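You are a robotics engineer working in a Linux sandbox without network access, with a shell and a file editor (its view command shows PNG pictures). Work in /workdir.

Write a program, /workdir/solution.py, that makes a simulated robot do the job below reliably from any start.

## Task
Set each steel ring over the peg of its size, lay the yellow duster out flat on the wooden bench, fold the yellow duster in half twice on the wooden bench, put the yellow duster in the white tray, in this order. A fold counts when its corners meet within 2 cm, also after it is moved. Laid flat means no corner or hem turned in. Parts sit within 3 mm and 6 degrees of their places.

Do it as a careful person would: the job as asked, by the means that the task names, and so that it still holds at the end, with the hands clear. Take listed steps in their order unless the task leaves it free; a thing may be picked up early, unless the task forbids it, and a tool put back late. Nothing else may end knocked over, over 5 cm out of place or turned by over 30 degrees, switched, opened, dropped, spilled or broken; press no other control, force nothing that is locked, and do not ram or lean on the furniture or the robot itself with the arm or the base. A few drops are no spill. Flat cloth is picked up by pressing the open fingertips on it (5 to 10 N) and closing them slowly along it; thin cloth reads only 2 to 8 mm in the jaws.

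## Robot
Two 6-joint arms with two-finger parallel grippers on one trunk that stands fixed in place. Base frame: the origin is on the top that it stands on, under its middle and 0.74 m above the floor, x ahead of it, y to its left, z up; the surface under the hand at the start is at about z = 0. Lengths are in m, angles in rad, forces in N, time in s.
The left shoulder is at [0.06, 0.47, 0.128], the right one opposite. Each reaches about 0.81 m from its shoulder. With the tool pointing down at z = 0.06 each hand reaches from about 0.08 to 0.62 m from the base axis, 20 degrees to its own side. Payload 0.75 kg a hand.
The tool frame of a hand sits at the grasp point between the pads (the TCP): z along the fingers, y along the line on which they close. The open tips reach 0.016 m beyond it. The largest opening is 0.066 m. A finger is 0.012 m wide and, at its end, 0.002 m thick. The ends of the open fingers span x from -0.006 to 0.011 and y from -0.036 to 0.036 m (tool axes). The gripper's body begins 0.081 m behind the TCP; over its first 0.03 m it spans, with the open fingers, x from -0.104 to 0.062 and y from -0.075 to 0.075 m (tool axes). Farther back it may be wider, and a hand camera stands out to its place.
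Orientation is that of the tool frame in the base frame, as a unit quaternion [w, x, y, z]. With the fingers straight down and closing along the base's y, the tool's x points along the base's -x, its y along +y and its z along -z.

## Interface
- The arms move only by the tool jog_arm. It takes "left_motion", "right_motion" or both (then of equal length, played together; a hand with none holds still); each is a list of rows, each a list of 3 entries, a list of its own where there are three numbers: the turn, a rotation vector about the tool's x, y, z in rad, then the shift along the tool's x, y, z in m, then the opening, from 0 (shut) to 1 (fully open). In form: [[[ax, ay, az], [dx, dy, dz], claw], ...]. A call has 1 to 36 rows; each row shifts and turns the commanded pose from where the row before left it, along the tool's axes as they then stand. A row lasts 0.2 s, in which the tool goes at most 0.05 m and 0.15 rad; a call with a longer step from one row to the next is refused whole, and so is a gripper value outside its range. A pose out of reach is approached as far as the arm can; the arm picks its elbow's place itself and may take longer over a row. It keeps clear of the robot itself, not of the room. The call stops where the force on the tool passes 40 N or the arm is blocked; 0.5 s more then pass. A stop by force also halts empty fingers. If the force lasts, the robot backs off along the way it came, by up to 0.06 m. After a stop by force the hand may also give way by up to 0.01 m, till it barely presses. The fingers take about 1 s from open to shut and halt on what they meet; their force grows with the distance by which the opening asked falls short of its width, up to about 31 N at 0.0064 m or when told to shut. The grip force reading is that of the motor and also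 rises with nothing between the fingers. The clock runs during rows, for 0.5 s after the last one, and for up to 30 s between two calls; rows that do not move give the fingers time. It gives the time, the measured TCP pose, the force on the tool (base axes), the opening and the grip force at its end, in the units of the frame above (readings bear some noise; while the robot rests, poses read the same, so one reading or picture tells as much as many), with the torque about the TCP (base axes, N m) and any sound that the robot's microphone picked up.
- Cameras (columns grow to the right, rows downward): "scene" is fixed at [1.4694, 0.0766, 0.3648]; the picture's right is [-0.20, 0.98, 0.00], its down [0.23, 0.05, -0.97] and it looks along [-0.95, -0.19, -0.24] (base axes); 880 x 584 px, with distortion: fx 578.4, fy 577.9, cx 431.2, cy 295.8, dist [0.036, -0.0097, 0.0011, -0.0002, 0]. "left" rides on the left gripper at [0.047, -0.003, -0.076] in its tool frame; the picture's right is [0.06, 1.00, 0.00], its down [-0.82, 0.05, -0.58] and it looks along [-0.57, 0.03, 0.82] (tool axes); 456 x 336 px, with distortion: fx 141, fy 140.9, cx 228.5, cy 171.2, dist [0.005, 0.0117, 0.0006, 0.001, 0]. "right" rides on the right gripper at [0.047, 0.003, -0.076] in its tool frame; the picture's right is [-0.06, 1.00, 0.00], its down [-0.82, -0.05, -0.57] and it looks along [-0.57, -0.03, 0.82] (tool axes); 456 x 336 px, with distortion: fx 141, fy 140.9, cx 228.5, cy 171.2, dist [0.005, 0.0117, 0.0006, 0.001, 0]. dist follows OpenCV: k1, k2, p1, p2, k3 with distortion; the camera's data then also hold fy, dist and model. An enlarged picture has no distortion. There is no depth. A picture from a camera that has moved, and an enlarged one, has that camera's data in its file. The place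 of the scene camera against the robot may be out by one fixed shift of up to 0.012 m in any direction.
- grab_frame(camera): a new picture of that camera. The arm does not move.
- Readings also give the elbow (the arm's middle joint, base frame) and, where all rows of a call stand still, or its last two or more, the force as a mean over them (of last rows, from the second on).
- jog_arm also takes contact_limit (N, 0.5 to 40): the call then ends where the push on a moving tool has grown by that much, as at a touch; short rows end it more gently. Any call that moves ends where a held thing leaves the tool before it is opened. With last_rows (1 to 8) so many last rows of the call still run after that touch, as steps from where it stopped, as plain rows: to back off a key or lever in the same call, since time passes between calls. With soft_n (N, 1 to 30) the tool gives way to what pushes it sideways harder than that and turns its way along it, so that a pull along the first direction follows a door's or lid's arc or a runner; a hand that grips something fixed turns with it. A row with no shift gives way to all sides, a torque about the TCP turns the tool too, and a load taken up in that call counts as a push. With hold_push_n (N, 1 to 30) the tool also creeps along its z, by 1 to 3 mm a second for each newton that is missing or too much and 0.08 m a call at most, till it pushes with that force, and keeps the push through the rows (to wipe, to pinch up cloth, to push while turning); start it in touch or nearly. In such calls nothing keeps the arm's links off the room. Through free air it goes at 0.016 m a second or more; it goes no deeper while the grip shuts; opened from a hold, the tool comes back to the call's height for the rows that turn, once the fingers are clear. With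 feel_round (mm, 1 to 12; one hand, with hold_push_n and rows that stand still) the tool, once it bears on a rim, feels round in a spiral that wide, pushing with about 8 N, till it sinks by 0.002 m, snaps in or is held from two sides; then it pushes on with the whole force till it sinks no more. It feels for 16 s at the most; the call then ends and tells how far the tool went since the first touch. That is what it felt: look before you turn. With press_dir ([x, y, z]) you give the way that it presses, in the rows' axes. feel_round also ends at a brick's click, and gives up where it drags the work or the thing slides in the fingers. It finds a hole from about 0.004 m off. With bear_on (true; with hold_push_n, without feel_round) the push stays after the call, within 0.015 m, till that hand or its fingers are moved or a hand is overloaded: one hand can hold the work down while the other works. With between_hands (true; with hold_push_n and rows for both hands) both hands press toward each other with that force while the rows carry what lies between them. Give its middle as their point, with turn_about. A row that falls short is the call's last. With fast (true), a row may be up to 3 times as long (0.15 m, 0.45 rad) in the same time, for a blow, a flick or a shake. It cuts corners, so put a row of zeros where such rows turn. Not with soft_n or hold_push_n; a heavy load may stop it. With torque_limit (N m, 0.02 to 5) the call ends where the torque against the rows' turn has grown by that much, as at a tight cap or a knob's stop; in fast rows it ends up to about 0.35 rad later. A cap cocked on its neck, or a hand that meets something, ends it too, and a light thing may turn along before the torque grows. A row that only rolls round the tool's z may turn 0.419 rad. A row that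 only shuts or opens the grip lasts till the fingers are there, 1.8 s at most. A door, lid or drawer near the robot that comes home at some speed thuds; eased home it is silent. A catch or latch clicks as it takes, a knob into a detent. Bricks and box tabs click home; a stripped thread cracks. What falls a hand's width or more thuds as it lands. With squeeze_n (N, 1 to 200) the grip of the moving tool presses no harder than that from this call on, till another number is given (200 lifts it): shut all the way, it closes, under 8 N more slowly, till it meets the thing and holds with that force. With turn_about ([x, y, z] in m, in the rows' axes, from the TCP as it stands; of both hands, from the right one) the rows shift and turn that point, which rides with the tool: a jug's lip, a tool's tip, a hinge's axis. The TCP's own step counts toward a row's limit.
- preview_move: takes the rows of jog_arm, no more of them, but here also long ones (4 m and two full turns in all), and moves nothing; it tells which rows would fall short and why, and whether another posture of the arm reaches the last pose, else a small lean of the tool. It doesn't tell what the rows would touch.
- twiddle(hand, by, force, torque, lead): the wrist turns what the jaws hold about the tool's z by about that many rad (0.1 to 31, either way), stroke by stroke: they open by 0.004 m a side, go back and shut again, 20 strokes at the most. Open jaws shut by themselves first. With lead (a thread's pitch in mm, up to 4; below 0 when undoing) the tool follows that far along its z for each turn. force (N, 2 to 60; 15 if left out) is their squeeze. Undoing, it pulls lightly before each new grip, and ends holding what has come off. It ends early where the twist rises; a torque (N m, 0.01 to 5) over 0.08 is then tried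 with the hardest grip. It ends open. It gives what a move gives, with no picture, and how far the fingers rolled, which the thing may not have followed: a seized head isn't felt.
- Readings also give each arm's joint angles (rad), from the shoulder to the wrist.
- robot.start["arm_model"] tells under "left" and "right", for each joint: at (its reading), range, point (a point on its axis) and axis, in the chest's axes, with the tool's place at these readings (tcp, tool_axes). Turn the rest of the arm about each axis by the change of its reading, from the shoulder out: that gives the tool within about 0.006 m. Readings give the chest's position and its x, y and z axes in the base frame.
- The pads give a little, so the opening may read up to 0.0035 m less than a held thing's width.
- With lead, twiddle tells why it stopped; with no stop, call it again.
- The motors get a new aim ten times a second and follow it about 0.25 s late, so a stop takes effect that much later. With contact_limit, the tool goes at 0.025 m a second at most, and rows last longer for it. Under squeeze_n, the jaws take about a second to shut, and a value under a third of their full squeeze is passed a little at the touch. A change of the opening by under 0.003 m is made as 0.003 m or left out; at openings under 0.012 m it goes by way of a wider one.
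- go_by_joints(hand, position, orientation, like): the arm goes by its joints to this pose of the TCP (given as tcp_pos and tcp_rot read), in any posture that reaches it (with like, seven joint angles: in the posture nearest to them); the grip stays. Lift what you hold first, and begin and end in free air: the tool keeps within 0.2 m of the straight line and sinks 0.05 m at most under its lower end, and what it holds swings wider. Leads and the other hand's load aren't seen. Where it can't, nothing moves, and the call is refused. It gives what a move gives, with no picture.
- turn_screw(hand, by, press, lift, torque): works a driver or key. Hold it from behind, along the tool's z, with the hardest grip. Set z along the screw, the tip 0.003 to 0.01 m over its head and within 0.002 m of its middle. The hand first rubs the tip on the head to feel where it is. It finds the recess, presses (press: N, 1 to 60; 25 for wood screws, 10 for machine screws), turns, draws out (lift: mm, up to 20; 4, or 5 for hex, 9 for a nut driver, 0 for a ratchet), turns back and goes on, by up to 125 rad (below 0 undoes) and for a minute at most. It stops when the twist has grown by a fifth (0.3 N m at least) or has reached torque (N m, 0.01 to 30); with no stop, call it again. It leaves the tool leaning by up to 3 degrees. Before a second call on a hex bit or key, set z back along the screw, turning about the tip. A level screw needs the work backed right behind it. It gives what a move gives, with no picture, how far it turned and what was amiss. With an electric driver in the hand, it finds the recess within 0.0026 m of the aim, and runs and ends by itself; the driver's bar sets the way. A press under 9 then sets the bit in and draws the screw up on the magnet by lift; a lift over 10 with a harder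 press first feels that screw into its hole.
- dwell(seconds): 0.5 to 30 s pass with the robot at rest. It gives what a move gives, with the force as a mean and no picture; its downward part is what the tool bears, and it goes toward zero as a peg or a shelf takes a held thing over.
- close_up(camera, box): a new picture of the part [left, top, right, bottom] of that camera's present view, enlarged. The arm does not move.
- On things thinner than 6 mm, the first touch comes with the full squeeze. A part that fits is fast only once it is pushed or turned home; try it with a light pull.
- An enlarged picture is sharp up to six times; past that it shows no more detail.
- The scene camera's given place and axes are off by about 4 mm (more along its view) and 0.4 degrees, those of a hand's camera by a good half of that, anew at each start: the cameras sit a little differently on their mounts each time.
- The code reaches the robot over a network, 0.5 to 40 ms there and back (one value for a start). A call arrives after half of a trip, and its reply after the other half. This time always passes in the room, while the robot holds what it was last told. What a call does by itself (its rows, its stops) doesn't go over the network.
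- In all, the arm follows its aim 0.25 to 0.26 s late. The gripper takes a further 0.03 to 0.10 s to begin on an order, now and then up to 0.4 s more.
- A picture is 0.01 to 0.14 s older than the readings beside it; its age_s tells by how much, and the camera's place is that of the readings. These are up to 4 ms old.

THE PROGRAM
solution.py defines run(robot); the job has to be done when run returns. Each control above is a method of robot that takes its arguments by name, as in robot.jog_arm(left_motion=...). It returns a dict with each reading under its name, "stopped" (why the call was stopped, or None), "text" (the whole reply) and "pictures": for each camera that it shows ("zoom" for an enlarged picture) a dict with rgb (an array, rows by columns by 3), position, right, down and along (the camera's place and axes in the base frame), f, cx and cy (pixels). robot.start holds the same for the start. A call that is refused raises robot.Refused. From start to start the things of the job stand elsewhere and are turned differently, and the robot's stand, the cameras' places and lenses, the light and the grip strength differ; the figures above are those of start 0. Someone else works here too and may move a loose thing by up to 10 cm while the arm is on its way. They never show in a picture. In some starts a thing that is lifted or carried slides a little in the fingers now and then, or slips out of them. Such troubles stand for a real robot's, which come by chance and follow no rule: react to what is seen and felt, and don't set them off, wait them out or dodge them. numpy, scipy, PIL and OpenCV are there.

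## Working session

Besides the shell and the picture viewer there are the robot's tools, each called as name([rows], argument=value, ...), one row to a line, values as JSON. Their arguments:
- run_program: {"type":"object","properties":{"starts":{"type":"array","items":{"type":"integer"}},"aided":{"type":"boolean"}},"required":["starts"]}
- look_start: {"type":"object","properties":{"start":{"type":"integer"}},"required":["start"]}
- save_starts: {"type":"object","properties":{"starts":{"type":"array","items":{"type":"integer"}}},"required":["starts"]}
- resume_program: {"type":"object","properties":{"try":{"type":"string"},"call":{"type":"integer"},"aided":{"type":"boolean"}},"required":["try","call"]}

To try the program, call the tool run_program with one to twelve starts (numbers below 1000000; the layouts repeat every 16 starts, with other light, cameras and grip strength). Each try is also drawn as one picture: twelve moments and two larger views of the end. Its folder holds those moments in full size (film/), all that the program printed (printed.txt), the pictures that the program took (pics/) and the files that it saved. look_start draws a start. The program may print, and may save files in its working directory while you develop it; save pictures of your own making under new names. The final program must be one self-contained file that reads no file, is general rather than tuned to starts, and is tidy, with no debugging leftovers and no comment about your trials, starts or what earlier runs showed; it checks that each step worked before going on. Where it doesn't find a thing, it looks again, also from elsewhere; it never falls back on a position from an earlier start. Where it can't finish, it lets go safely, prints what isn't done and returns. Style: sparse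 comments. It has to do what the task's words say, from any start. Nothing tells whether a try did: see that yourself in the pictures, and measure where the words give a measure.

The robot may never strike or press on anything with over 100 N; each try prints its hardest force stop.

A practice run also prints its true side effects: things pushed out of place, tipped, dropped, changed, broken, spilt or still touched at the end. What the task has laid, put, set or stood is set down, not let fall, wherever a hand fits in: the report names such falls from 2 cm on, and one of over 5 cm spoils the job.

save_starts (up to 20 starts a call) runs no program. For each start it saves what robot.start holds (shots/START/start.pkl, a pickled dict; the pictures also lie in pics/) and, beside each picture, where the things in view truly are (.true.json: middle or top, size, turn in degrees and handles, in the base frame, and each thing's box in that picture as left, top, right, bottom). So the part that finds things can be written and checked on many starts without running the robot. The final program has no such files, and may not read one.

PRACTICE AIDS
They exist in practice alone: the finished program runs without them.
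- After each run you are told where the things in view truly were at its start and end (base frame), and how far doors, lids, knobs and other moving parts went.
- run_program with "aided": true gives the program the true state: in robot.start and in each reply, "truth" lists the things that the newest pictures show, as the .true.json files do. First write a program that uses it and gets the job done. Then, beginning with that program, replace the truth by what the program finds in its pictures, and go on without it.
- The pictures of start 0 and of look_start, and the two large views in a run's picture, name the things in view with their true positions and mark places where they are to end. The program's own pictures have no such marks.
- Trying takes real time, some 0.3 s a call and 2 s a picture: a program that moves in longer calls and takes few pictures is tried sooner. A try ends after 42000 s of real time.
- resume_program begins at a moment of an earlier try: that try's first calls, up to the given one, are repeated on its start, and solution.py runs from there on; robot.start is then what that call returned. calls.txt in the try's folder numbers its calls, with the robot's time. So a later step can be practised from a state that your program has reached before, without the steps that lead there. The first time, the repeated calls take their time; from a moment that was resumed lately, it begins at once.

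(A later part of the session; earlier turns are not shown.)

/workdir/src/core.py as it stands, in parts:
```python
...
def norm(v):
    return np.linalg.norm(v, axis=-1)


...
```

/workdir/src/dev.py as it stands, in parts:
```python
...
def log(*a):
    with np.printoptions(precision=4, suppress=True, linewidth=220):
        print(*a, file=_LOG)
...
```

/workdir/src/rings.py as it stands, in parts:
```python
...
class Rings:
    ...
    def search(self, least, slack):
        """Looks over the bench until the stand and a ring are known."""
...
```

```bash
cd /workdir; cat src/rings.py
```

```text
GRASP = np.array([0.0, 0.0, 0.010])
RED = -0.22
TURNED = 2.45
SEARCH = (("right", (0.53, -0.26), 1.3), ("right", (0.3, -0.15), 0.3), ("right", (0.57, -0.17), None),
          ("right", (0.4, -0.03), None), ("left", (0.52, -0.1), -1.4), ("left", (0.3, 0.0), -0.6),
          ("left", (0.62, 0.04), None), ("right", (0.69, -0.13), TURNED), ("right", (0.71, -0.25), TURNED),
          ("right", (0.68, -0.03), TURNED), ("right", (0.2, -0.1), None), ("right", (0.55, -0.42), -0.9),
          ("left", (0.4, 0.22), None))


class Held:
    """A ring in the jaws: its middle in tool axes, and the tool's tilt that makes it level."""

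    def __init__(self, hand, ring):
        pose = hand.now
        rot = axes_of(pose)
        axis = ring.axis @ rot
        self.bore = ring.bore
        self.middle = (ring.middle - pose[:3]) @ rot
        self.tilt = np.arctan2(-axis[0], -axis[2])


class Rings:
    """Finds the rings and sets each over its peg."""

    def __init__(self, body):
        self.body = body
        self.survey = Survey(body.hands)
        self.stand = None
        self.loose = {}
        self.seated = set()
        self.axes = dict.fromkeys(BORES, UP)
        self.unseen = dict.fromkeys(BORES, 0)
        self.tried = {bore: [] for bore in BORES}

    def missing(self):
        return [bore for bore in BORES if bore not in self.seated]

    def run(self):
        for count in range(32):
            if not self.missing():
                return
            if DEV['t'] > DEV.get('simlimit', 1e9): return  # dev
            try:
                if self.stand is None or not self.loose:
                    self.search(*((1, 0.012) if count else (6, 0.05)))
                self.fetch(min(self.loose, key=self.effort))
            except Trouble as trouble:
                pass  # PRINT
                log('TROUBLE', trouble)  # dev

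    def effort(self, bore):
        return norm(self.loose[bore].place[:3] - self.body.right.shoulder) + 0.1 * len(self.tried[bore])

    @contextmanager
    def watching(self, hand, point, distance, yaw=None):
        """Holds the camera over a point. Turned round, the hand sees a far one from above, between its fingers."""
        body, bearing = self.body, hand.bearing(point)
        if yaw != TURNED:
            body.alone(hand, hand.pose(point, yaw, spot=eye(distance, 0.24 - distance / 4)), 0.8 * distance - 0.05, grip=JAW, hold=1)
            yield
            return
        way = [hand.pose(at(hand.shoulder + 0.46 * level(bearing), 0.2), bearing + swing) for swing in (0.0, TURNED)]
        point = at(hand.shoulder + limited(at(point - hand.shoulder, 0.0), 0.715), point[2])
        pose = hand.pose(point, bearing + TURNED, spot=eye(0.25, 0.9), spare=0.02, give=BOTH)
        body.alone(hand, way[0], 0.2, grip=JAW)
        body.move({hand: [way[1], pose]}, hold=2)
        try:
            yield
        finally:
            body.move({hand: way[::-1]})

    def search(self, least, slack):
        """Looks over the bench until the stand and a ring are known."""
        for count, (side, place, yaw) in enumerate(SEARCH):
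            if count >= least and self.stand and self.loose:
                return
            hand, centre = getattr(self.body, side), at(place, 0.0)
            with suppress(Trouble):
                with self.watching(hand, centre, 0.35, yaw):
                    DEV['tag'] = 'survey'  # dev
                    view = self.body.picture(hand, centre, 1.4)
                    for top in self.spots(view, centre, 0.3, 0.34 if least > 1 else 0.24)[:8]:
                        DEV['tag'] = 'spot'  # dev
                        close = self.body.picture(hand, top, min(6.0, 24 * norm(top - view.pos)))
                        self.note(close, fit_ring(close, top, 0.005 if least > 1 else 0.009, self.missing()), slack)
                self.survey.solve()
                view.locate()
                self.see_stand(view, centre, slack)
                self.survey.solve()
            dev_marks(self)  # dev
        if self.stand is None or not self.loose:
            raise Trouble("the stand or the rings are not to be seen")

    def spots(self, view, centre, half, least=0.3):
        """Tops of what may be rings, apart from those that are done."""
        tops = []
        for top in spot_rings(view, centre, half, least):
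            raised = view.ground(view.project(top), SEAT + THICK)
            pegs = [bore for bore in BORES if self.stand and norm(raised - peg_top(self.stand.place, bore)) < 0.016]
            if not self.seated.intersection(pegs) and view.clear(top + 0.011 * ROUND).all():
                tops.append(raised if pegs else top)
        return tops

    def see_stand(self, view, centre, slack):
        fits = {bore: fit_peg(view, top, bore, 0.004) for bore, top in spot_pegs(view, centre, 0.3).items()}
        tops = {bore: top for bore, (top, score) in fits.items() if score > 0.5}
        log('   pegs', {b: round(float(s), 2) for b, (t, s) in fits.items()})  # dev
        if len(tops) < 4:
            return
        first, last = max(tops), min(tops)
        yaw = heading(tops[last] - tops[first])
        place = np.r_[tops[first] - PEG_PLACE[first] * level(yaw), yaw]
        off = 0.0 if self.stand is None else norm((place - self.stand.place)[:2])
        stretch = norm(tops[last] - tops[first]) / (PEG_PLACE[last] - PEG_PLACE[first])
        if len(tops) < 6 and (abs(stretch - 1) > 0.04 or 0.025 < off < 0.07):
            return
        if self.stand is None or off > 1.5 * slack:
            self.stand = Mark(place, PEG_TOP, 0.0003)
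        for bore, top in tops.items():
            self.survey.add(view, self.stand, top, PEG_PLACE[bore])

    def note(self, view, ring, slack):
        """Keeps a sighting of a ring; False if it is a poor one or the ring is on its peg."""
        log('   ring', ring.bore, ring.top, round(np.degrees(ring.tilt)), round(ring.score, 2))  # dev
        if ring.score < 0.62 or view.clear(ring.top + ROUND * OUTER[ring.bore] / 2).mean() < 0.9:
            return False
        if self.stand and self.sits(view, ring):
            self.seated.add(ring.bore)
            self.loose.pop(ring.bore, None)
            return False
        mark = self.loose.get(ring.bore)
        if mark is None or norm(mark.place[:3] - ring.top) > slack:
            rivals = [bore for bore, other in self.loose.items() if norm(other.place[:3] - ring.top) < 0.025]
            if (mark or rivals) and norm(ring.top - view.pos) > 0.42:
                return False
            self.loose = {bore: other for bore, other in self.loose.items() if bore not in rivals}
            mark = self.loose[ring.bore] = Mark(np.r_[ring.top, 0.0], THICK + BOARD / 2, 0.006)
        self.survey.add(view, mark, ring.top, ranged=True)
        self.axes[ring.bore] = ring.axis
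        return True

    def sits(self, view, ring, peg=None, leeway=0.004):
        peg = peg_top(self.stand.place, ring.bore) if peg is None else peg
        off = norm((view.ground(view.project(ring.top), SEAT + THICK) - peg)[:2])
        return off < leeway and ring.tilt < 0.15 and ring.top[2] < SEAT + THICK + 0.011

    def fetch(self, bore):
        body, top = self.body, self.loose[bore].place[:3]

        def lean(hand):
            try:
                return hand.pose(top, spot=GRASP, spare=0.003)[4]
            except Trouble:
                return np.pi

        hand = body.right if lean(body.right) <= max(0.7, lean(body.left)) else body.left
        view, ring = self.inspect(hand, bore)
        held = self.grasp(hand, view, ring)
        try:
            if hand is body.right and self.seat(hand, held):
                return
        except Trouble:
            self.stage(hand, held)
            raise
        self.stage(hand, held)

    def inspect(self, hand, bore):
        """A last close look at a ring, which follows it if it has been moved."""
        mark = self.loose.pop(bore)
        top = mark.place[:3]
        for _ in range(3):
            averted = self.axes[bore] @ level(hand.bearing(top)) > (0.15 if self.tried[bore] else 0.3)
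            turned = norm((top - hand.shoulder)[:2]) > 0.64 and averted != self.unseen[bore] % 2
            with self.watching(hand, top, 0.17, TURNED if turned else None):
                DEV['tag'] = f'ring{bore}'  # dev
                view = self.body.picture(hand, top, 5.0 if turned else 3.0)
                ring = fit_ring(view, top, 0.009, self.missing())
                found = ring.score > 0.62 and abs(ring.top[2] - top[2]) < 0.012
                wide = None if found else self.body.picture(hand, top, 1.2)
            if found:
                if ring.bore == bore:
                    self.loose[bore] = mark
                if not self.note(view, ring, 0.007):
                    raise Trouble("that ring needs no moving")
                mark = self.loose.pop(ring.bore)
                self.survey.solve()
                rest = THICK + self.ground_under(view, ring, mark.place[2])
                rests = ring.tilt < 0.1 and abs(mark.place[2] - rest) < 0.011
                if rests:
                    mark.height, mark.leeway = rest, 0.0005
                    self.survey.solve()
                view.locate()
                return view, Ring(mark.place[:3], ring.lean * (not rests), ring.bore, ring.score)
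            spots = [spot for spot in self.spots(wide, top, 0.15)
                     if all(norm(spot - other.place[:3]) > 0.025 for other in self.loose.values())]
            if not spots:
                break
            top = min(spots, key=lambda spot: norm(spot - top))
        self.unseen[bore] += 1
        raise Trouble(f"the {bore} mm ring is not where it was")

    @staticmethod
    def ground_under(view, ring, z):
        """Height of what a level ring lies on, told by the colour round it."""
        around = ring.top - THICK * UP + ROUND * (OUTER[ring.bore] / 2 + 0.008)
        red = (yellowness(view.sample(view.logs, view.project(around))) < RED).mean()
        return BOARD * (red > 0.55 or (red > 0.15 and z > THICK + BOARD / 2))

    def clutter(self, view, centre, half, boards):
        """Places round a point, and which of them something stands on."""
        places, logs, valid = view.plan(centre, half)
        hue = yellowness(logs)
        taken = valid & ((hue > 0.35) | (boards & (hue < RED)))
        for bore, mark in self.loose.items():
            taken |= norm((places - mark.place[:3])[..., :2]) < OUTER[bore] / 2 + 0.003
        if self.stand and centre[2] < SEAT:
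            along = (places - self.stand.place[:3]) @ turn(self.stand.place[3] * UP)
            taken |= (abs(along[..., 0] - 0.12) < 0.162) & (abs(along[..., 1]) < 0.035 - 0.05 * along[..., 0])
        return places, taken

    def grasp(self, hand, view, ring):
        body = self.body
        radius = OUTER[ring.bore] / 2
        opening = min(JAW, 2 * radius + 0.02)
        places, taken = self.clutter(view, at(ring.middle, max(0.0, ring.middle[2] - THICK / 2)), 0.06, ring.middle[2] < 0.013)
        wanted = body.right.pose(peg_top(self.stand.place, ring.bore) + 0.03 * UP, spot=GRASP)[4]
        choices = []
        for swing in np.radians(np.arange(-90, 91, 10)):
            yaw = hand.bearing(ring.middle) + swing
            ahead, aside = ring.axis @ level(yaw), ring.axis @ level(yaw + np.pi / 2)
            tilt = np.clip(wanted - np.arcsin(ahead), -0.45, 0.6)
            try:
                pose = hand.pose(ring.middle + (0.002 + 0.003 * ring.tilt) * UP, yaw, tilt, GRASP, 0.006)
            except Trouble:
                continue
            local = abs((places - ring.middle) @ turn(yaw * UP))
            fingers = (local[..., 0] < 0.011) & (local[..., 1] > radius) & (local[..., 1] < opening / 2 + 0.007)
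            cost = 6 * taken[fingers].mean() + 0.25 * swing ** 2 + 3 * abs(aside) + 3 * abs(pose[4] - tilt)
            cost += sum(np.cos(yaw - tried) ** 6 for tried in self.tried[ring.bore][-3:])
            choices.append((cost + 20 * max(0.0, abs(pose[4]) - 0.85), pose))
        if not choices:
            raise Trouble(f"the {ring.bore} mm ring is out of reach")
        pose = min(choices, key=lambda choice: choice[0])[1]
        dev_grasp(hand, ring, pose)  # dev
        body.ease({hand: moved(pose, (0.016 + radius * np.sin(ring.tilt) / 2) * UP)}, 0.0025, grip=opening)
        for push in range(3):
            if hand.now[2] < pose[2] + 0.002 or (push and hand.force[2] > 9):
                break
            body.shift(hand, (pose[2] - hand.now[2]) * UP, speed=0.06)
        if hand.now[2] < pose[2] + 0.006 + 0.008 * ring.tilt:
            body.move({hand: hand.aim}, grip=0.0)
            if -0.004 < hand.width - 2 * radius < 0.0013:
                held = Held(hand, ring)
                body.rise(hand, hand.now[2] + 0.02)
                return held
            body.move({hand: hand.aim}, grip=opening)
        body.rise(hand, pose[2] + 0.035)
        self.tried[ring.bore].append(pose[3])
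        self.loose[ring.bore] = Mark(np.r_[ring.top, 0.0], ring.top[2], 0.006)
        raise Trouble(f"the {ring.bore} mm ring was not gripped well")

    @staticmethod
    def check_grip(hand, held):
        if hand.width < OUTER[held.bore] - 0.008:
            raise Trouble(f"the {held.bore} mm ring slipped out")

    def stage(self, hand, held):
        """Sets a held ring down on free bench, where the right hand can take it squarely."""
        body, centre = self.body, np.array([0.26, -0.04, 0.0])
        if hand.width < 0.015:
            return
        tilt = np.clip(held.tilt, -0.4, 0.85)
        body.alone(hand, hand.pose(at(centre, 0.05) + 0.07 * level(hand.bearing(centre)), tilt=tilt, spot=held.middle), 0.1)
        self.check_grip(hand, held)
        DEV['tag'] = 'stage'  # dev
        view = body.picture(hand, centre, 1.0)
        places, taken = self.clutter(view, centre, 0.12, True)
        for top in spot_rings(view, centre, 0.14):
            taken |= norm(places - top) < 0.03
        room = np.minimum(cv2.distanceTransform((~taken).astype(np.uint8), cv2.DIST_L2, 5) * GRID, 0.06)
        spot = places[np.unravel_index((room - 0.3 * norm(places - centre)).argmax(), room.shape)]
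        lowest = THICK / 2 + OUTER[held.bore] / 2 * abs(np.sin(tilt - held.tilt))
        pose = hand.pose(at(spot, lowest + 0.008), tilt=tilt, spot=held.middle, spare=0.003)
        body.move({hand: moved(pose, 0.05 * UP)})
        body.ease({hand: pose}, 0.006)
        body.shift(hand, -0.007 * UP)
        body.move({hand: hand.aim}, grip=OUTER[held.bore] + 0.016)
        body.rise(hand, hand.now[2] + 0.03)
        self.loose[held.bore] = Mark(np.r_[at(spot, THICK), 0.0], THICK, 0.006)

    def sight(self, hand, held):
        """Measures the peg and the held ring in one picture."""
        top = peg_top(self.stand.place, held.bore)
        self.body.travel({hand: hand.pose(top, tilt=held.tilt, spot=eye(0.14, -0.02))}, 0.1, hold=1)
        self.check_grip(hand, held)
        rot = axes_of(hand.now)
        guess = hand.now[:3] + rot @ held.middle + THICK / 2 * UP
        DEV['tag'] = f'peg{held.bore}'  # dev
        view = self.body.picture(hand, 0.35 * top + 0.65 * guess, 2.2)
        peg, score = fit_peg(view, top, held.bore, 0.008)
        log('   peg', (peg - top) * 1000, round(score, 2))  # dev
        if score < 0.45:
            self.stand, stand = None, self.stand
            self.see_stand(self.body.picture(hand, top, 1.0), top, 0.0)
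            raise Trouble(f"the {held.bore} mm peg is not where it was")
        if norm(peg - top) > 0.004:
            self.stand = Mark(self.stand.place + np.r_[peg - top, 0.0], PEG_TOP, 0.0003)
        self.survey.add(view, self.stand, peg, PEG_PLACE[held.bore])
        self.survey.solve()
        pixel = view.project(peg)
        view.locate()
        ring = fit_ring(view, guess, 0.009, [held.bore], 0.004, known=True)
        peg = view.ground(pixel, PEG_TOP)
        dev_held(hand, held, ring, peg)  # dev
        if ring.score < 0.3:
            raise Trouble(f"the {held.bore} mm ring is not to be seen in the jaws")
        return peg, Held(hand, ring)

    def seat(self, hand, held):
        """Brings a held ring down over its peg. False if it has to be gripped anew."""
        body = self.body
        for dither in (0.0, -0.0012, 0.0012):
            top = peg_top(self.stand.place, held.bore)
            if not -0.3 < held.tilt < 0.6 or hand.pose(top + 0.025 * UP, None, held.tilt, held.middle, 0.003)[4] > held.tilt + 0.05:
                return False
            peg, seen = self.sight(hand, held)
            held.middle = seen.middle
            held.tilt += (seen.tilt - held.tilt) * (1.0 if abs(seen.tilt - held.tilt) > 0.05 else 0.7)
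            over = peg + (THICK / 2 + 0.004) * UP + dither * level(hand.bearing(peg))
            goal = hand.pose(over, None, held.tilt, held.middle, 0.003)
            if goal[4] > held.tilt + 0.05 or held.tilt > 0.7:
                return False
            body.ease({hand: goal}, 0.0009)
            self.check_grip(hand, held)
            dev_over(self, hand, held, peg)  # dev
            for step in (0.008, 0.006, 0.005, 0.004, 0.004):
                body.shift(hand, -step * UP)
                sunk = goal[2] - hand.now[2]
                log('   sunk', (hand.now - goal) * 1000)  # dev
                if sunk > 0.0155 or hand.force[2] > 11:
                    break
            if sunk > 0.0125:
                body.move({hand: hand.aim}, grip=OUTER[held.bore] + 0.012)
                self.confirm(hand, held.bore, peg)
                return True
            body.rise(hand, goal[2] + 0.012)
        return False

    def confirm(self, hand, bore, peg):
        top = at(peg, SEAT + THICK)
        self.body.move({hand: [moved(hand.aim, 0.045 * UP), hand.pose(top, tilt=0.2, spot=eye(0.16, 0.25))]}, hold=1)
        DEV['tag'] = f'placed{bore}'  # dev
        view = self.body.picture(hand, top, 3.0)
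        ring = fit_ring(view, top, 0.012, [bore], known=True)
        dev_placed(view, ring, peg)  # dev
        if ring.score > 0.35 and self.sits(view, ring, peg):
            self.seated.add(bore)
        else:
            self.loose[bore] = Mark(np.r_[ring.top, 0.0], ring.top[2], 0.006)
```

```bash
cd /workdir; cat src/see.py
```

```text
BORES = (30, 24, 20, 16, 12, 8)
OUTER = dict(zip(BORES, (0.0534, 0.0473, 0.0423, 0.0373, 0.0322, 0.0272)))
PEG_PLACE = dict(zip(BORES, (0.0, 0.0611, 0.1167, 0.1673, 0.2128, 0.2533)))
THICK = 0.014
CHAMFER = 0.0009
BOARD = 0.010
SEAT = 0.0263
PEG_TOP = 0.043
GRID = 0.0015
ROUND = np.stack([level(a) for a in np.linspace(0, 2 * np.pi, 36, endpoint=False)])


class View:
    """An undistorted picture from a hand's camera."""

    def __init__(self, picture, hand):
        self.hand, self.reading, self.opening = hand, hand.reading, hand.width
        self.focal = picture["f"]
        self.middle = np.array([picture["cx"], picture["cy"]])
        pos, rot = self.reading
        axes = Rotation.from_matrix(np.c_[picture["right"], picture["down"], picture["along"]]).as_matrix()
        self.swing = (rot @ hand.mount[1]).T @ axes
        self.locate()
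        self.rgb = picture["rgb"]
        self.logs = np.log(cv2.GaussianBlur(self.rgb.astype(np.float32), (0, 0), 0.8) + 6)
        light = np.exp(self.logs).mean(2)
        self.layers = np.dstack([light / np.median(light), 1.5 * (self.logs[..., 0] - self.logs[..., 2])])

    def locate(self):
        self.pos, rot = self.hand.camera(self.reading)
        self.rot = rot @ self.swing

    def clear(self, points):
        """Which points are in the picture and not behind a finger."""
        pos, rot = self.hand.true(*self.reading)
        lens, rays = (self.pos - pos) @ rot, (points - self.pos) @ rot
        near = lens + rays * (lens[0] - 0.012) / np.maximum(-rays[..., :1], 1e-6)
        far = lens + rays / np.maximum(-rays[..., :1] / (lens[0] + 0.007), rays[..., 2:] / (TIP - lens[2]))
        aside = abs(near[..., 1]) - self.opening / 2
        hidden = (near[..., 2] < TIP + 0.004 - 0.4 * np.maximum(0, aside - 0.005)) & (abs(far[..., 1]) > self.opening / 2 - 0.005)
        return self.inside(self.project(points)) & ~hidden

    def plan(self, centre, half):
        """The ground round a point as seen from above: places, log colours and where they are valid."""
        ticks = np.arange(-half, half + GRID / 2, GRID)
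        places = centre + np.stack(np.meshgrid(ticks, ticks, [0.0], indexing="ij"), -1)[:, :, 0]
        valid = self.clear(places)
        if valid.sum() < 100:
            raise Trouble("the camera does not show the place")
        return places, self.sample(self.logs, self.project(places)), valid

    def project(self, points):
        local = (points - self.pos) @ self.rot
        return self.focal * local[..., :2] / np.maximum(local[..., 2:], 1e-3) + self.middle

    def ground(self, pixels, z):
        flat = (pixels - self.middle) / self.focal
        rays = np.concatenate([flat, np.ones_like(flat[..., :1])], -1) @ self.rot.T
        return self.pos + rays * (z - self.pos[2]) / np.minimum(rays[..., 2:], -0.02)

    def inside(self, pixels, margin=2):
        return ((pixels >= margin) & (pixels < np.array(self.rgb.shape[1::-1]) - margin)).all(-1)

    def pixel(self, point):
        """Size of a pixel at the point."""
        return (point - self.pos) @ self.rot[:, 2] / self.focal

    @staticmethod
    def sample(image, pixels):
        flat = pixels.reshape(-1, pixels.shape[-2], 2).astype(np.float32)
        values = np.concatenate([cv2.remap(image, part, None, cv2.INTER_LINEAR, borderMode=cv2.BORDER_REPLICATE)
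                                 for part in np.array_split(flat, len(flat) // 30000 + 1)])
        return values.reshape(pixels.shape[:-1] + image.shape[2:])

    def grain(self, blur):
        """Edge directions as doubled angles, of nearly unit length where an edge is clear."""
        smooth = cv2.GaussianBlur(self.layers, (0, 0), blur)
        slope = (np.gradient(smooth, axis=1) + 1j * np.gradient(smooth, axis=0)) * blur
        field = (slope ** 2).sum(2) / ((abs(slope) ** 2).sum(2) + 0.07 ** 2)
        return np.dstack([field.real, field.imag]).astype(np.float32)

    def normals(self, points, tangents):
        pixels = self.project(points)
        along = unit(self.project(points + 1e-4 * tangents) - pixels)
        return pixels, along[..., ::-1] * [1, -1]

    def agreement(self, grain, points, tangents):
        pixels, across = self.normals(points, tangents)
        doubled = np.stack([across[..., 0] ** 2 - across[..., 1] ** 2, 2 * across[..., 0] * across[..., 1]], -1)
        return (self.sample(grain, pixels) * doubled).sum(-1) * self.inside(pixels)

    def snap(self, model, start, spread, windows):
        """Fits model(x) -> (points, tangents) to the edges nearby; gives x and which points lie on one."""
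        x = np.array(start, float)
        for window in windows:
            points, tangents = model(x)
            pixels, across = self.normals(points, tangents)
            size = self.pixel(points.mean(0))
            span = max(2.5, window / size)
            steps = np.linspace(-span, span, 41)
            profile = self.sample(self.layers, pixels[:, None] + across[:, None] * steps[:, None])
            strength = norm(gaussian_filter1d(profile, 1.5, axis=1, order=1, mode="nearest")) * 20 / span
            peak = (strength * np.exp(-0.7 * (steps / span) ** 2)).argmax(1)
            weight = strength ** 2 * (abs(np.arange(41) - peak[:, None]) <= 3) + 1e-12
            edges = pixels + across * ((weight * steps).sum(1) / weight.sum(1))[:, None]
            seen = self.inside(pixels, 4) & (strength[np.arange(len(peak)), peak] > 0.025) & (abs(peak - 20) < 18)
            noise = max(0.5, 0.12 * span)

            def misfit(x):
                off = ((self.project(model(x)[0]) - edges) * across).sum(1) / noise
                return np.r_[np.sign(off) * np.sqrt(np.log1p(off ** 2)) * seen, (x - start) / spread]

            x = least_squares(misfit, x, x_scale=spread, max_nfev=12).x
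        return x, seen & (abs(misfit(x)[:len(seen)]) < 1.3)


def ring_edges(top, lean, bore, sight=None, bias=0.0):
    """Rims of a ring's upper face, with its chamfers if a line of sight is given; lean is its turn about x and y."""
    axes = turn(np.r_[lean, 0.0])
    spokes, axis = ROUND @ axes.T, axes[:, 2]
    outward = np.r_[spokes, -spokes]
    rims = np.r_[spokes * OUTER[bore] / 2, spokes * bore / 2000] + bias * outward
    if sight is None:
        rims -= CHAMFER * np.r_[0.45 * spokes, -spokes]
    else:
        rims -= CHAMFER * np.where(((outward + axis) @ sight < 0)[:, None], axis, outward)
    return np.asarray(top)[..., None, :] + rims, np.cross(axis, outward)


class Ring:
    def __init__(self, top, lean, bore, score):
        self.top, self.lean, self.bore, self.score = top, lean, bore, score
        self.axis = turn(np.r_[lean, 0.0])[:, 2]
        self.middle = top - self.axis * THICK / 2
        self.tilt = norm(lean)


def fit_ring(view, top, reach, bores, depth=0.008, known=False):
    """The ring whose upper face best fits the picture within reach of top."""
    step = max(0.0013, reach / 9)
    grain = view.grain(max(1.0, 0.7 * step / view.pixel(top)))
    sight = unit(top - view.pos)
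    side = unit(np.cross(sight, level(0.3)))
    ticks = np.arange(-reach, reach + 1e-6, step)
    places = np.array([top + a * side + b * np.cross(sight, side) for a in ticks for b in ticks if np.hypot(a, b) <= reach])
    places = view.ground(view.project(places), top[2])
    tilts = [np.zeros(2)] + [lean * spoke[:2] for lean in (0.28, 0.55) for spoke in ROUND[::4 if lean < 0.4 else 3]]
    tilts = [lean for lean in tilts if not lean.any() or turn(np.r_[lean, 0.0])[:, 2] @ sight < -0.3]
    sight = None if known else sight
    trials = []
    for bore in bores:
        for lean in tilts:
            tops = np.concatenate([places + unit(places - view.pos) * d for d in ((0.0,) if lean.any() else (-depth, 0.0, depth))])
            points, tangents = ring_edges(tops, lean, bore, sight)
            match = view.agreement(grain, points[:, ::2], tangents[::2]).mean(1)
            trials.append((match.max() - 0.1 * norm(lean), bore, np.r_[tops[match.argmax()], lean, 0.0]))
    grain = view.grain(max(1.0, 0.0005 / view.pixel(top)))

    def refine(bore, start, sight, windows):
        def model(x):
            return ring_edges(x[:3], x[3:5], bore, sight, x[5])
        x, _ = view.snap(model, start, np.array([0.006, 0.006, 0.006, 0.15, 0.15, 0.0001]), windows)
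        return Ring(x[:3], x[3:5], bore, view.agreement(grain, *model(x)).mean())

    rings = [refine(bore, start, sight, (0.003, 0.002, 0.0012, 0.001))
             for _, bore, start in sorted(trials, key=lambda trial: -trial[0])[:4]]
    ring = max(rings, key=lambda ring: ring.score - 0.1 * ring.tilt - 4 * abs(ring.top[2] - top[2]))
    face = refine(ring.bore, np.r_[ring.top, ring.lean, 0.0], None, (0.0012, 0.001))
    return Ring(face.top, face.lean, ring.bore, max(ring.score, face.score))


def peaks(score, least, apart):
    found = np.argwhere((score == maximum_filter(score, apart)) & (score > least))
    return sorted(map(tuple, found), key=lambda index: -score[index])


def yellowness(logs):
    """About 0 for wood and greys, above for yellow, below for red."""
    return 2.25 * logs[..., 1] - 1.25 * logs[..., 0] - logs[..., 2]


def band(image, inner, outer):
    """Mean of a plan image over a circular band round each place."""
    count = int(outer / GRID) + 1
    radius = norm(np.mgrid[-count:count + 1, -count:count + 1].T) * GRID
    kernel = np.clip((outer - radius) / GRID + 0.5, 0, 1) * (radius >= inner)
    return cv2.filter2D(image.astype(np.float32), -1, kernel / kernel.sum())


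def spot_rings(view, centre, half, least=0.34):
    """Places that look like a bright grey band round a hole."""
    places, logs, valid = view.plan(at(centre, THICK + BOARD / 2), half)
    light, warmth = logs.mean(2), logs[..., 0] - logs[..., 2]
    cold = np.percentile(warmth[valid], 85) - warmth
    steel = np.clip((cold - 0.19) / 0.14, 0, 1) * np.clip((light - np.median(light[valid]) + 0.3) / 0.2, 0, 1)
    steel *= valid & (cold < 1.0)
    scores = [band(steel, bore / 2000, outer / 2) - 0.55 * band(steel, 0, bore / 2500)
              - 0.55 * band(steel, outer / 2 + 0.002, outer / 2 + 0.008) for bore, outer in OUTER.items()]
    return [places[index] for index in peaks(np.max(scores, 0) * valid, least, 31)]


def peg_top(stand, bore):
    """A stand is [x, y, z, yaw] of the top of its largest peg."""
    return stand[:3] + PEG_PLACE[bore] * level(stand[3])


def fit_peg(view, top, bore, reach):
    """The place and score of the peg's top that best fits the picture within reach of top."""
    far = ROUND @ unit(at(top - view.pos, 0)) > 0
    tangents = np.cross(UP, ROUND)

    def model(x):
        rim = ROUND * (bore / 2000 - 0.0005 + x[2]) - np.outer(np.where(far, 0.0015, PEG_TOP - SEAT), UP)
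        return at(x, top[2]) + rim, tangents

    step = max(0.0008, reach / 8)
    ticks = np.arange(-reach, reach + 1e-6, step)
    shifts = np.stack(np.meshgrid(ticks, ticks, [0.0]), -1).reshape(-1, 1, 3)
    grain = view.grain(max(1.0, 0.7 * step / view.pixel(top)))
    match = view.agreement(grain, model(at(top, 0))[0] + shifts, tangents).mean(1)
    x, _ = view.snap(model, at(top, 0) + shifts[match.argmax(), 0], np.array([0.003, 0.003, 0.0003]), (0.002, 0.0012, 0.001))
    return at(x, top[2]), view.agreement(view.grain(max(1.0, 0.0005 / view.pixel(top))), *model(x)).mean()


def spot_pegs(view, centre, half, least=3.6):
    """{bore: top} for a row of dark grey discs with the stand's spacing and sizes."""
    places, logs, valid = view.plan(at(centre, (PEG_TOP + SEAT) / 2), half)
    row, sizes = np.array(list(PEG_PLACE.values())), np.array(BORES) / 2000 - 0.0005
    red = 2 * logs[..., 0] - logs[..., 2]
    scores = np.array([band(red, size + 0.002, size + 0.006) - band(red, 0.4 * size, size + 0.0005) for size in sizes])
    rough = np.array([abs(band(red, 0.4 * size, size) - band(red, 0, 0.5 * size)) for size in sizes])
    scores = (scores - rough) * (band(valid, 0, 0.006) > 0.9)
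    found = peaks(scores.max(0), 0.35, 17)[:30]
    spots, radii = np.array([places[i] for i in found]), np.array([sizes[scores[:, i, j].argmax()] for i, j in found])
    best, pegs = least, {}
    for i, j in np.ndindex(len(spots), len(spots)):
        for k in range(4):
            scale = norm(spots[j] - spots[i]) / (row[k + 2] - row[k])
            if abs(scale - 1) < 0.15:
                guesses = spots[i] + np.outer((row - row[k]) * scale, unit(spots[j] - spots[i]))
                misses = (norm(guesses[:, None] - spots) / 0.012) ** 2 + ((radii - sizes[:, None] * scale) / 0.005) ** 2
                fits = np.maximum(0, 1 - misses.min(1))
                if fits.sum() - abs(scale - 1) > best:
                    best = fits.sum() - abs(scale - 1)
                    pegs = {bore: spots[n] for bore, n, fit in zip(BORES, misses.argmin(1), fits) if fit > 0}
    return {bore: view.ground(view.project(spot + UP * (PEG_TOP - SEAT) / 2), PEG_TOP) for bore, spot in pegs.items()}


class Mark:
    """A thing that stays in place while it is seen from several sides: [x, y, z, yaw]."""

    def __init__(self, place, height, leeway):
        self.place, self.height, self.leeway = np.array(place, float), height, leeway


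class Survey:
    """Learns the arms' errors and the marks' places together from sightings."""

    def __init__(self, hands):
        self.hands = hands
        self.sightings = []

    def add(self, view, mark, point, along=0.0, ranged=False):
        pos, rot = view.hand.camera(view.reading)
        self.sightings.append((view.hand, view.reading, (point - pos) @ rot, mark, along, ranged))

    def solve(self):
        marks = list({id(sighting[3]): sighting[3] for sighting in self.sightings}.values())
        count = len(ARM_ERRORS)
        for sweep in range(4):
            weights = np.concatenate([1 / ARM_ERRORS] * 2 + [[1, 1, 1 / mark.leeway, 1] for mark in marks])
            misses = np.concatenate([-hand.errors for hand in self.hands]
                                    + [[0, 0, mark.height - mark.place[2], 0] for mark in marks])
            matrix, values, frames = [np.diag(weights)], [weights * misses], {}
            for hand, reading, local, mark, along, ranged in self.sightings:
                if id(reading) not in frames:
                    frames[id(reading)] = hand.camera(reading) + hand.joints(*reading)
                pos, rot, points, axes = frames[id(reading)]
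                ray, distance = rot @ unit(local), norm(local)
                point = mark.place[:3] + along * level(mark.place[3])
                slopes = np.zeros((3, len(weights)))
                first, place = count * self.hands.index(hand), 2 * count + 4 * marks.index(mark)
                slopes[:, first:first + count] = np.r_[np.cross(axes, point - points), np.eye(3),
                                                       np.cross(reading[1].T, point - pos), reading[1].T].T
                slopes[:, place:place + 4] = -np.c_[np.eye(3), along * level(mark.place[3] + np.pi / 2)]
                scale = (np.eye(3) - np.outer(ray, ray)) / (0.0005 + 0.002 * distance)
                scale += np.outer(ray, ray) / (distance * (0.015 if ranged else 1.0))
                miss = scale @ (point - pos - rot @ local)
                trust = 1 / np.sqrt(1 + miss @ miss / (400, 36, 9, 9)[sweep])
                matrix.append(trust * scale @ slopes)
                values.append(trust * miss)
            matrix = np.vstack(matrix)
            change = np.linalg.solve(matrix.T @ matrix, matrix.T @ np.concatenate(values))
            for hand, part in zip(self.hands, change[:2 * count].reshape(2, -1)):
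                hand.errors = hand.errors + part
            for mark, part in zip(marks, change[2 * count:].reshape(-1, 4)):
                mark.place = mark.place + part
        if marks: log('   survey misses', np.sort([norm(v) for v in values[1:]])[[len(values) // 2 - 1, -1]], len(values) - 1)  # dev
```

```bash
cd /workdir; cat exp/seq.py | head -40; python3 exp/seq.py runs/025_start85 runs/025_start84 | cut -c1-170 | head -70; sed -n 216,240p src/cloth.py
```

```text
import sys,re,ast,numpy as np
for run in sys.argv[1:]:
    out=[]
    for l in open(run+'/log.txt'):
        if l.startswith('SEATED'): out.append('S%d'%(l.split('}')[0].count(',')+1 if '{' in l else 0))
        if l.startswith('SHEET'): cur=re.match(r'SHEET t=(\d+) folds (\d)',l)
        if l.startswith('DUSTER sheet'):
            c=np.array(ast.literal_eval(re.search(r'own (\[\[.*?\]\])',l).group(1))); D=np.linalg.norm(c[:,None]-c,axis=2)
            f=int(cur.group(2)); x='' if not f else '{%d}'%D.max() if f==2 else '{%d,%d}'%tuple(np.sort(D[np.triu_indices(4,1)])[:2])
            out.append(f"{l.split()[3][1:]}{x}")
        if l.startswith('PINCH'): out.append(dict(first='q',trail='t',apex='a',pair='p',middle='m',fold1='F',fold2='G',stow='S')[l.split()[1]]+('!' if 'FAIL' in l else '')+(l.split()[-2] if l.split()[1] in('fold2','stow') else ''))
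        if l.startswith('IRON'): out.append('i')
        if l.startswith('SHORT'): out.append('short')
        if l.startswith('TROUBLE') and out: out.append('<'+' '.join(l.split()[1:])[-14:]+'>')
        if l.startswith('DONE'): out.append('DONE@%d\n     '%float(l.split()[2]))
    s=' '.join(out); s=re.sub(r'(p|F) \1(?=[ \n])',r'\1',s); s=re.sub(r'(<[^>]*> )\1+',lambda m:m.group(1)+'x%d '%(len(m.group(0))//len(m.group(1))),s); s=re.sub(r'(?<=\bi) (?=i)','',s).replace('q t a','qta')
    print(run.split('start')[-1],s)
85 S6 .28 qta .93 ii .93 p .97 i .97 F .5{11,11} G2.2 G3.4 .28{42} S7.7 .27{45} DONE@558
      m .34 p .49 p .97 i .97 F! F < pinched there> .84 p .87 p .98 i .97 F! F < pinched there> .84 p .97
84 S6 .29 qta .99 i .99 F! F < pinched there> .85 p .99 F! F < pinched there> .85 p .99 i .0 F! F < pinched there> .84 p .0 F! F < pinched there> .85 p .99 i .99 F! F < p
        """Pinches up what lies under the open fingers."""
        pose = tips_at(hand, point, yaw, give=TILT)
        self.body.alone(hand, moved(pose, 0.06 * UP), 0.1)
        self.press({hand: pose}, opening, 4, 8.0)
        self.stroke({hand: [pose] * 11}, np.linspace(opening, 0.0, 11))
        self.body.shift(hand, 0.06 * UP, speed=0.08)
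        dev_pinch(self.body, hand, opening, DEV['info'][hand])  # dev
        if hand.width < HOLDS:
            raise Trouble("the duster cannot be pinched there")

    def set_down(self, poses, outward, style):
        """Lowers what the hands hold to just over {hand: pose}, opens them and tips the raised edge over outward."""
        body = self.body
        lift, legs = STYLES[style]
        poses = {hand: moved(pose, (lift + self.floor[hand]) * UP - 0.55 * lift * outward[hand]) for hand, pose in poses.items()}
        self.follow([{hand: moved(pose, 0.012 * UP) for hand, pose in poses.items()}], speed=0.12)
        self.follow([{hand: moved(pose, (hand.aim - hand.now)[:3]) for hand, pose in poses.items()}], speed=0.08)
        dev_down(body, poses)  # dev
        body.move({hand: hand.aim for hand in poses}, grip=0.014 + max(hand.width for hand in poses))
        legs = [{hand: moved(hand.aim, run * outward[hand] + rise * UP) for hand in poses} for run, rise in legs]
        body.move({hand: [leg[hand] for leg in legs] for hand in poses}, speed=0.08)

    def iron(self, corner):
        """Pins the duster with one finger and skims the other out over a corner."""
        DEV['step'] = 'iron'  # dev
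```

```bash
cd /workdir; cat > exp/tips.py <<'E'
import sys,re,ast,numpy as np
for run in sys.argv[1:]:
    out=[]
    for l in open(run+'/log.txt'):
        if l.startswith('SHEET'): cur=re.match(r'SHEET t=(\d+) folds (\d)',l)
        if l.startswith('DUSTER sheet') and cur.group(2)=='0' and float(l.split()[3])>.9:
            c=np.array(ast.literal_eval(re.search(r'own (\[\[.*?\]\])',l).group(1))); d=np.linalg.norm(c[:2,:2]-c[2:,:2],axis=1)
            out.append('[t%s z%s d%d,%d]'%(cur.group(1),','.join(map(str,c[:,2])),411-d[0],411-d[1]))
        if l.startswith('PINCH'): kind=l.split()[1]; ok='OK' in l
        if 'corners from tips' in l:
            c=np.array(ast.literal_eval(l.split('tips')[1].strip())); k=np.linalg.norm(c,axis=1).argmin()
            if ok and np.linalg.norm(c[k])<70: out.append('%s%d:%d'%(kind[0],k,c[k,2]))
            elif kind.startswith('fold'): out.append('F')
        if l.startswith('IRON'): out.append('i')
    print(run.split('start')[-1],' '.join(out)[:420])
E
python3 exp/tips.py runs/025_start{80,82,83,84,85,86,87,88,90,93}
```

```text
80 f1:1 f3:3 t1:-23 a2:12 p3:24 p0:-1 [t352 z18,3,1,1 d29,10] p1:3 p2:2 [t396 z1,11,10,12 d10,21] F F F F f2:23 t0:14 a1:3 [t579 z1,13,8,14 d-1,44] F F F F
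82 f2:-2 t0:7 f0:14 t2:20 a3:2 [t411 z1,1,4,11 d-2,15] F F p0:1 p1:-3 [t474 z9,17,3,1 d2,23] p3:1 p2:1 [t504 z1,1,3,11 d3,23] F F p3:14 p2:22 [t570 z1,1,9,1 d-1,26] i [t586 z1,1,9,10 d-1,18] F F p3:13 p2:14 [t650 z1,1,6,7 d-1,23] i [t663 z1,1,6,7 d0,19] F F p3:11 p2:12 [t731 z1,1,5,5 d-1,21] i [t744 z1,1,5,1 d-1,27] F F p0:0 p1:1 [t811 z13,18,1,6 d9,32] i [t824 z13,18,1,3 d9,28] F F p3:22 p2:16 [t890 z1,1,6,7 d2,44] p3:
83 f0:-32 f3:-44 f3:-8 t0:1 a1:-3 [t343 z5,7,3,8 d0,24] i [t358 z5,11,3,8 d0,16] F F p2:11 p3:18 [t428 z1,1,18,1 d7,9] F F p1:-2 p0:0 [t492 z10,9,3,5 d2,15] F F p2:10 p3:5 [t559 z1,1,1,9 d0,36] F F p2:-3 p3:11 [t626 z1,1,4,9 d2,32] i [t641 z1,1,4,7 d2,29] F F p2:-2 p3:8 [t703 z1,1,5,4 d1,31] i i [t731 z1,1,5,1 d2,34] f2:12 t0:15 a1:-3 [t804 z9,9,9,9 d0,48] i i [t832 z9,15,9,5 d0,30]
84 f2:15 t0:13 a1:14 [t284 z2,10,1,3 d-7,15] i [t300 z2,7,1,3 d-7,10] F F p2:15 p3:16 [t368 z1,3,1,1 d-1,5] F F p1:14 p0:19 [t432 z3,15,1,1 d-2,13] i [t446 z2,4,1,1 d-1,4] F F p2:16 p3:20 [t509 z1,1,3,3 d0,-1] F F p1:1 p0:15 [t568 z1,18,2,1 d-3,19] i [t581 z1,11,2,1 d-2,2] F F p2:18 p3:1 [t646 z1,1,6,10 d-2,4] F F p1:2 p0:14 [t710 z1,18,1,1 d-4,17] i [t724 z1,11,1,1 d-4,5] F F p2:16 p3:1 [t787 z1,1,1,11 d0,8] F F p1:1 p
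85 f2:1 t0:1 a3:-1 [t362 z8,1,12,9 d3,37] i i [t390 z6,1,12,11 d5,32] p2:21 p1:7 [t421 z12,8,13,1 d1,23] i [t435 z12,4,13,1 d1,15] F F F F p0:-36 p1:-7 p2:2 [t653 z1,24,13,12 d17,33] i [t667 z1,16,13,12 d17,17] F F p0:0 p3:22 p1:1 p2:2 [t759 z1,15,11,8 d15,28] i [t772 z1,15,11,8 d15,17] F F p1:25 p2:23 [t840 z1,16,10,8 d7,17]
86 f2:-7 t0:13 a3:17 [t340 z1,1,9,11 d5,12] i [t353 z1,1,5,11 d5,12] F F p2:2 p1:1 [t420 z7,12,13,1 d14,29] p3:20 p0:22 [t447 z1,1,1,3 d0,28] F F p3:-8 p0:1 [t511 z5,1,1,1 d10,37] i [t527 z4,1,1,1 d10,34] F F p3:8 p0:21 [t593 z13,1,1,3 d5,38] i [t606 z13,1,1,6 d5,34] F F p3:11 p0:22 [t670 z15,1,1,5 d6,38] i [t683 z15,1,1,1 d6,41] p2:2 p1:2 [t712 z1,14,13,7 d10,45] i i [t738 z1,14,11,5 d8,37] F F p2:23 p1:9 [t805 z1,11,2
87 f3:-37 t1:1 a0:12 [t302 z1,15,2,1 d1,21] F F p3:0 p2:13 [t359 z2,1,1,8 d0,26] i [t375 z2,1,1,9 d0,19] F F p3:8 p2:15 [t440 z1,1,1,8 d-2,21] i [t452 z1,1,1,8 d-2,14] F F p3:9 p2:12 [t512 z1,1,1,6 d3,19] i [t527 z1,1,1,7 d3,14] F F F F m1:-32 f0:15 t2:-32 a1:0 f1:1
88 f2:8 t0:12 a3:19 [t306 z17,1,9,1 d9,13] i [t320 z10,1,9,1 d5,13] p2:21 p1:0 [t349 z11,8,6,1 d0,20] F F p3:3 p0:15 [t411 z1,1,3,9 d6,35] F F f2:17 t1:-22 a1:2 p2:2 p3:7 [t637 z1,1,3,7 d4,51] i i [t664 z1,1,3,7 d11,51] p2:23 p3:4 [t695 z1,1,12,11 d4,32] F F p2:23 p3:7 [t762 z1,1,16,12 d8,29] i [t776 z1,1,16,12 d8,28] F F p1:2 p0:0
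90 f2:10 t0:10 a3:-1 [t316 z18,1,1,10 d-1,46] i [t329 z16,1,1,10 d-3,40] F F f2:3 t0:1 a1:3 p2:-4 p3:1 [t527 z13,1,12,11 d5,18] F F f3:-4 t1:3 a2:15 [t690 z7,13,1,1 d0,28] i [t703 z7,13,1,1 d0,29] F F
93 f2:11 t0:15 a3:1 [t430 z13,1,1,8 d0,25] i i [t458 z15,1,1,8 d7,19] p2:15 p1:1 [t490 z11,10,10,1 d-1,26] F F F F m0:-26 t1:1 a0:18 f0:31 t2:14 a3:11
```

```bash
cd /workdir; grep -n "self.take(" src/cloth_v3.py | cut -c1-170; python3 exp/tips.py runs/023_start* | cut -c1-260; cat > exp/apex.py <<'E'
import sys,re,ast,numpy as np
out=[]
for run in sys.argv[1:]:
    for l in open(run+'/log.txt'):
        if l.startswith('DUSTER apex'): c=np.array(ast.literal_eval(re.search(r'own (\[\[.*?\]\])',l).group(1)))
        if l.startswith('TIP take apex'): 
            p=np.array([float(x) for x in re.search(r'\[(.*?)\]',l).group(1).split()]); k=np.linalg.norm(c[:,:2]-p,axis=1).argmin(); out.append((int(np.linalg.norm(c[k,:2]-c[k-2,:2])), int(c[k-2,2])))
print(sorted(out))
E
python3 exp/apex.py runs/023_start* runs/025_start* runs/022_start*
```

```text
276:            seen = self.take({left: ours, right: theirs}, {left: -hem, right: hem})
293:        self.take({left: corner}, {left: toward}, *((0.042, 1, 0.05) if aside else (0.036, 1)))
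321:        corner = self.take({right: corner}, {right: level(0.5)})[right]
337:        corner = self.take({left: corner}, {left: unit(held - corner.tip)})[left]
394:        self.take(corners, forward, opening, layers, aside)
440:        self.take({hand: corners[3]}, {hand: forward}, V['stow'], 4, SIDE / 4)
64 f1:0 t3:-1 f1:31 t3:-16 a2:11 p2:19 p3:-7 f2:32 t0:8 a3:4 [t448 z18,10,6,1 d2,43] i i i [t485 z9,7,6,1 d-1,42] i i [t509 z8,7,6,1 d0,42] p2:7 p1:7 [t536 z1,12,10,11 d0,38] i i i [t571 z1,12,8,16 d-2,23] i [t585 z1,12,8,15 d-2,23] f3:13 f0:-1 f3:18 m2:-7 f1:
67 f1:5 t3:8 a2:13 f2:7 t0:18 a1:24 [t322 z3,2,3,11 d0,27] i i i [t362 z1,1,3,7 d1,17] f2:8 f3:15 F f2:37 m2:3 f0:15 t2:12 a3:11 p0:14 p1:8 [t596 z20,9,13,8 d7,38] i i i i [t647 z3,9,12,7 d2,27] i [t661 z3,9,12,8 d2,29] f3:25 f2:0 f0:2 f1:-4 t3:2 a2:-1 [t941 z
69 f1:7 f1:0 t3:18 a0:10 [t674 z9,9,1,7 d0,19] i i i [t714 z2,8,1,2 d0,14] f1:11 f2:10 f0:16 m0:-24 f3:0 t1:22 a2:-15 [t948 z1,9,37,10 d50,39] i i i [t986 z1,7,1,11 d2,17] f3:1 f0:-7 f3:0
70 f2:-11 t0:28 a3:-2 f1:28 t3:-3 a2:21 [t375 z4,3,1,8 d3,33] i i [t400 z4,3,1,15 d3,12] f1:34 f0:14 F f1:-14 m2:-22 f3:-12 t1:-54 a0:-1 p0:17 p1:-33 f0:-26 t2:3 a3:12 [t700 z1,10,2,1 d4,40] i i [t729 z1,10,2,1 d8,31] f0:18 f1:-2 f3:-7 s3:25 m1:-9 f3:-19
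72 f2:16 t0:17 a3:6 [t266 z2,5,1,10 d-3,23] i i [t290 z2,5,1,11 d-2,18] f2:-14 f1:22 f2:14 s2:30 m2:30 f0:-1 t2:13 a1:16 [t681 z12,1,18,9 d27,15] i i [t705 z12,1,14,9 d19,17] i [t718 z12,1,12,9 d23,16] p0:13 p3:15 [t747 z1,3,1,1 d2,10] i i i [t788 z3,3,4,1 d4,
73 f1:-4 t3:2 a2:6 [t326 z1,10,1,1 d6,30] i i i i [t374 z1,9,1,1 d7,25] i i [t402 z1,9,1,1 d7,22] f1:13 t3:4 a2:14 [t474 z1,10,1,4 d15,46] i i [t502 z1,10,1,2 d10,46] i [t517 z1,10,1,1 d9,41] p1:20 p0:3 [t551 z6,7,3,14 d6,12] i i [t576 z3,2,3,14 d10,11] f2:11 
74 f2:13 t0:10 a3:9 [t1173 z30,1,2,1 d16,42] i i i [t1216 z19,1,2,1 d-1,45] i i [t1248 z6,1,2,1 d-5,50] p3:-3 p2:14 f1:8 t3:19 a2:-2 p0:-1 p3:-11 [t1414 z1,14,1,2 d9,36] i i i [t1457 z1,19,1,7 d2,14] i [t1470 z1,19,1,7 d2,16] F f2:19 f1:9 f0:0 s2:-37 s2:-40
75 f2:23 t0:14 a3:7 [t390 z26,6,1,8 d2,32] i i [t417 z13,6,1,8 d0,32] i i [t444 z9,6,1,8 d0,32] p2:21 p1:18 [t475 z1,1,1,1 d-7,22] i i i [t508 z1,1,1,1 d-6,27] i [t522 z1,1,1,1 d-6,27] p2:0 p1:1 [t554 z1,1,1,1 d11,36] i i i [t592 z1,1,1,1 d-2,28] i [t608 z1,1,
76 f1:16 f3:-7 t1:-27 a2:11 f2:22 t0:9 f2:14 t0:-25 a3:7 p2:12 p1:10 [t471 z7,11,1,13 d1,62] i i i [t508 z7,11,1,19 d0,26] i [t521 z7,11,1,17 d0,25] f3:10 f0:11 f2:3 m0:-25 t2:-1 t3:-20 a3:-3 f3:9 t1:17 f3:-6 m0:-31 f1:16 t3:12 a0:7
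77 f2:17 t0:13 a3:2 [t862 z9,1,1,10 d2,28] i i [t889 z8,1,1,9 d2,16] f2:15 f1:-2 f3:10 m3:-4 f0:0 t2:15 a1:0 p0:23 p3:12 [t1160 z1,1,1,13 d-4,67] i i i [t1198 z1,1,1,5 d-6,60] i [t1214 z1,1,1,5 d-6,62] p0:1 p3:11 [t1246 z1,1,1,6 d7,58] i i i [t1287 z1,1,1,4 d-
78 f2:13 t0:11 f0:0 t2:0 a1:15 [t377 z13,5,20,1 d24,36] i i i i [t428 z12,3,11,1 d11,35] i [t444 z12,3,11,1 d11,35] p1:7 p2:19 [t475 z12,1,20,1 d10,39] i i i i [t520 z12,1,10,1 d6,40] i [t538 z12,1,10,1 d6,40] p1:6 p2:16 [t569 z13,1,12,1 d5,39] i i i i [t621 z
79 f3:-32 t1:7 a0:2 [t337 z12,13,4,8 d5,27] i i [t365 z4,7,4,8 d2,15] f3:12 f2:5 f3:27 m0:2 f2:18 t0:16 a3:7 [t618 z1,10,9,12 d0,46] i i i [t662 z1,7,8,10 d0,26] f2:1 F f1:15 f3:-10 f3:12 s3:0 s2:-36 s3:0 m2:-36 f1:9 t3:12 a2:20 p2:2 p3:-2 f2:-8 t0:3
[(10, 1), (13, 1), (13, 1), (15, 11), (16, 1), (19, 1), (19, 6), (20, 1), (20, 1), (24, 17), (25, 1), (27, 5), (28, 6), (29, 4), (31, 2), (32, 1), (32, 1), (33, 1), (34, 1), (35, 1), (36, 1), (39, 2), (39, 3), (40, 1), (42, 1), (44, 2), (45, 1), (45, 1), (46, 1), (49, 2), (50, 2), (58, 1), (59, 1), (59, 2), (61, 1), (62, 1), (62, 2), (63, 14), (64, 5), (66, 2), (66, 2), (67, 1), (70, 1), (70, 1), (77, 13), (78, 2), (80, 4), (81, 1), (87, 1), (87, 12), (93, 1), (99, 0), (105, 1), (106, 14), (109, 1), (113, 1), (123, 1), (123, 1), (123, 2), (132, 8), (140, 3), (143, 10), (147, 1), (147, 18), (148, 1), (149, 1), (156, 1), (157, 1), (164, 1), (164, 8), (166, 1), (167, 3), (174, 1), (175, 1), (191, 1), (191, 2), (193, 4), (196, 4), (203, 3), (218, 6), (224, 1), (224, 5), (247, 1), (275, 1), (296, 5)]
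```

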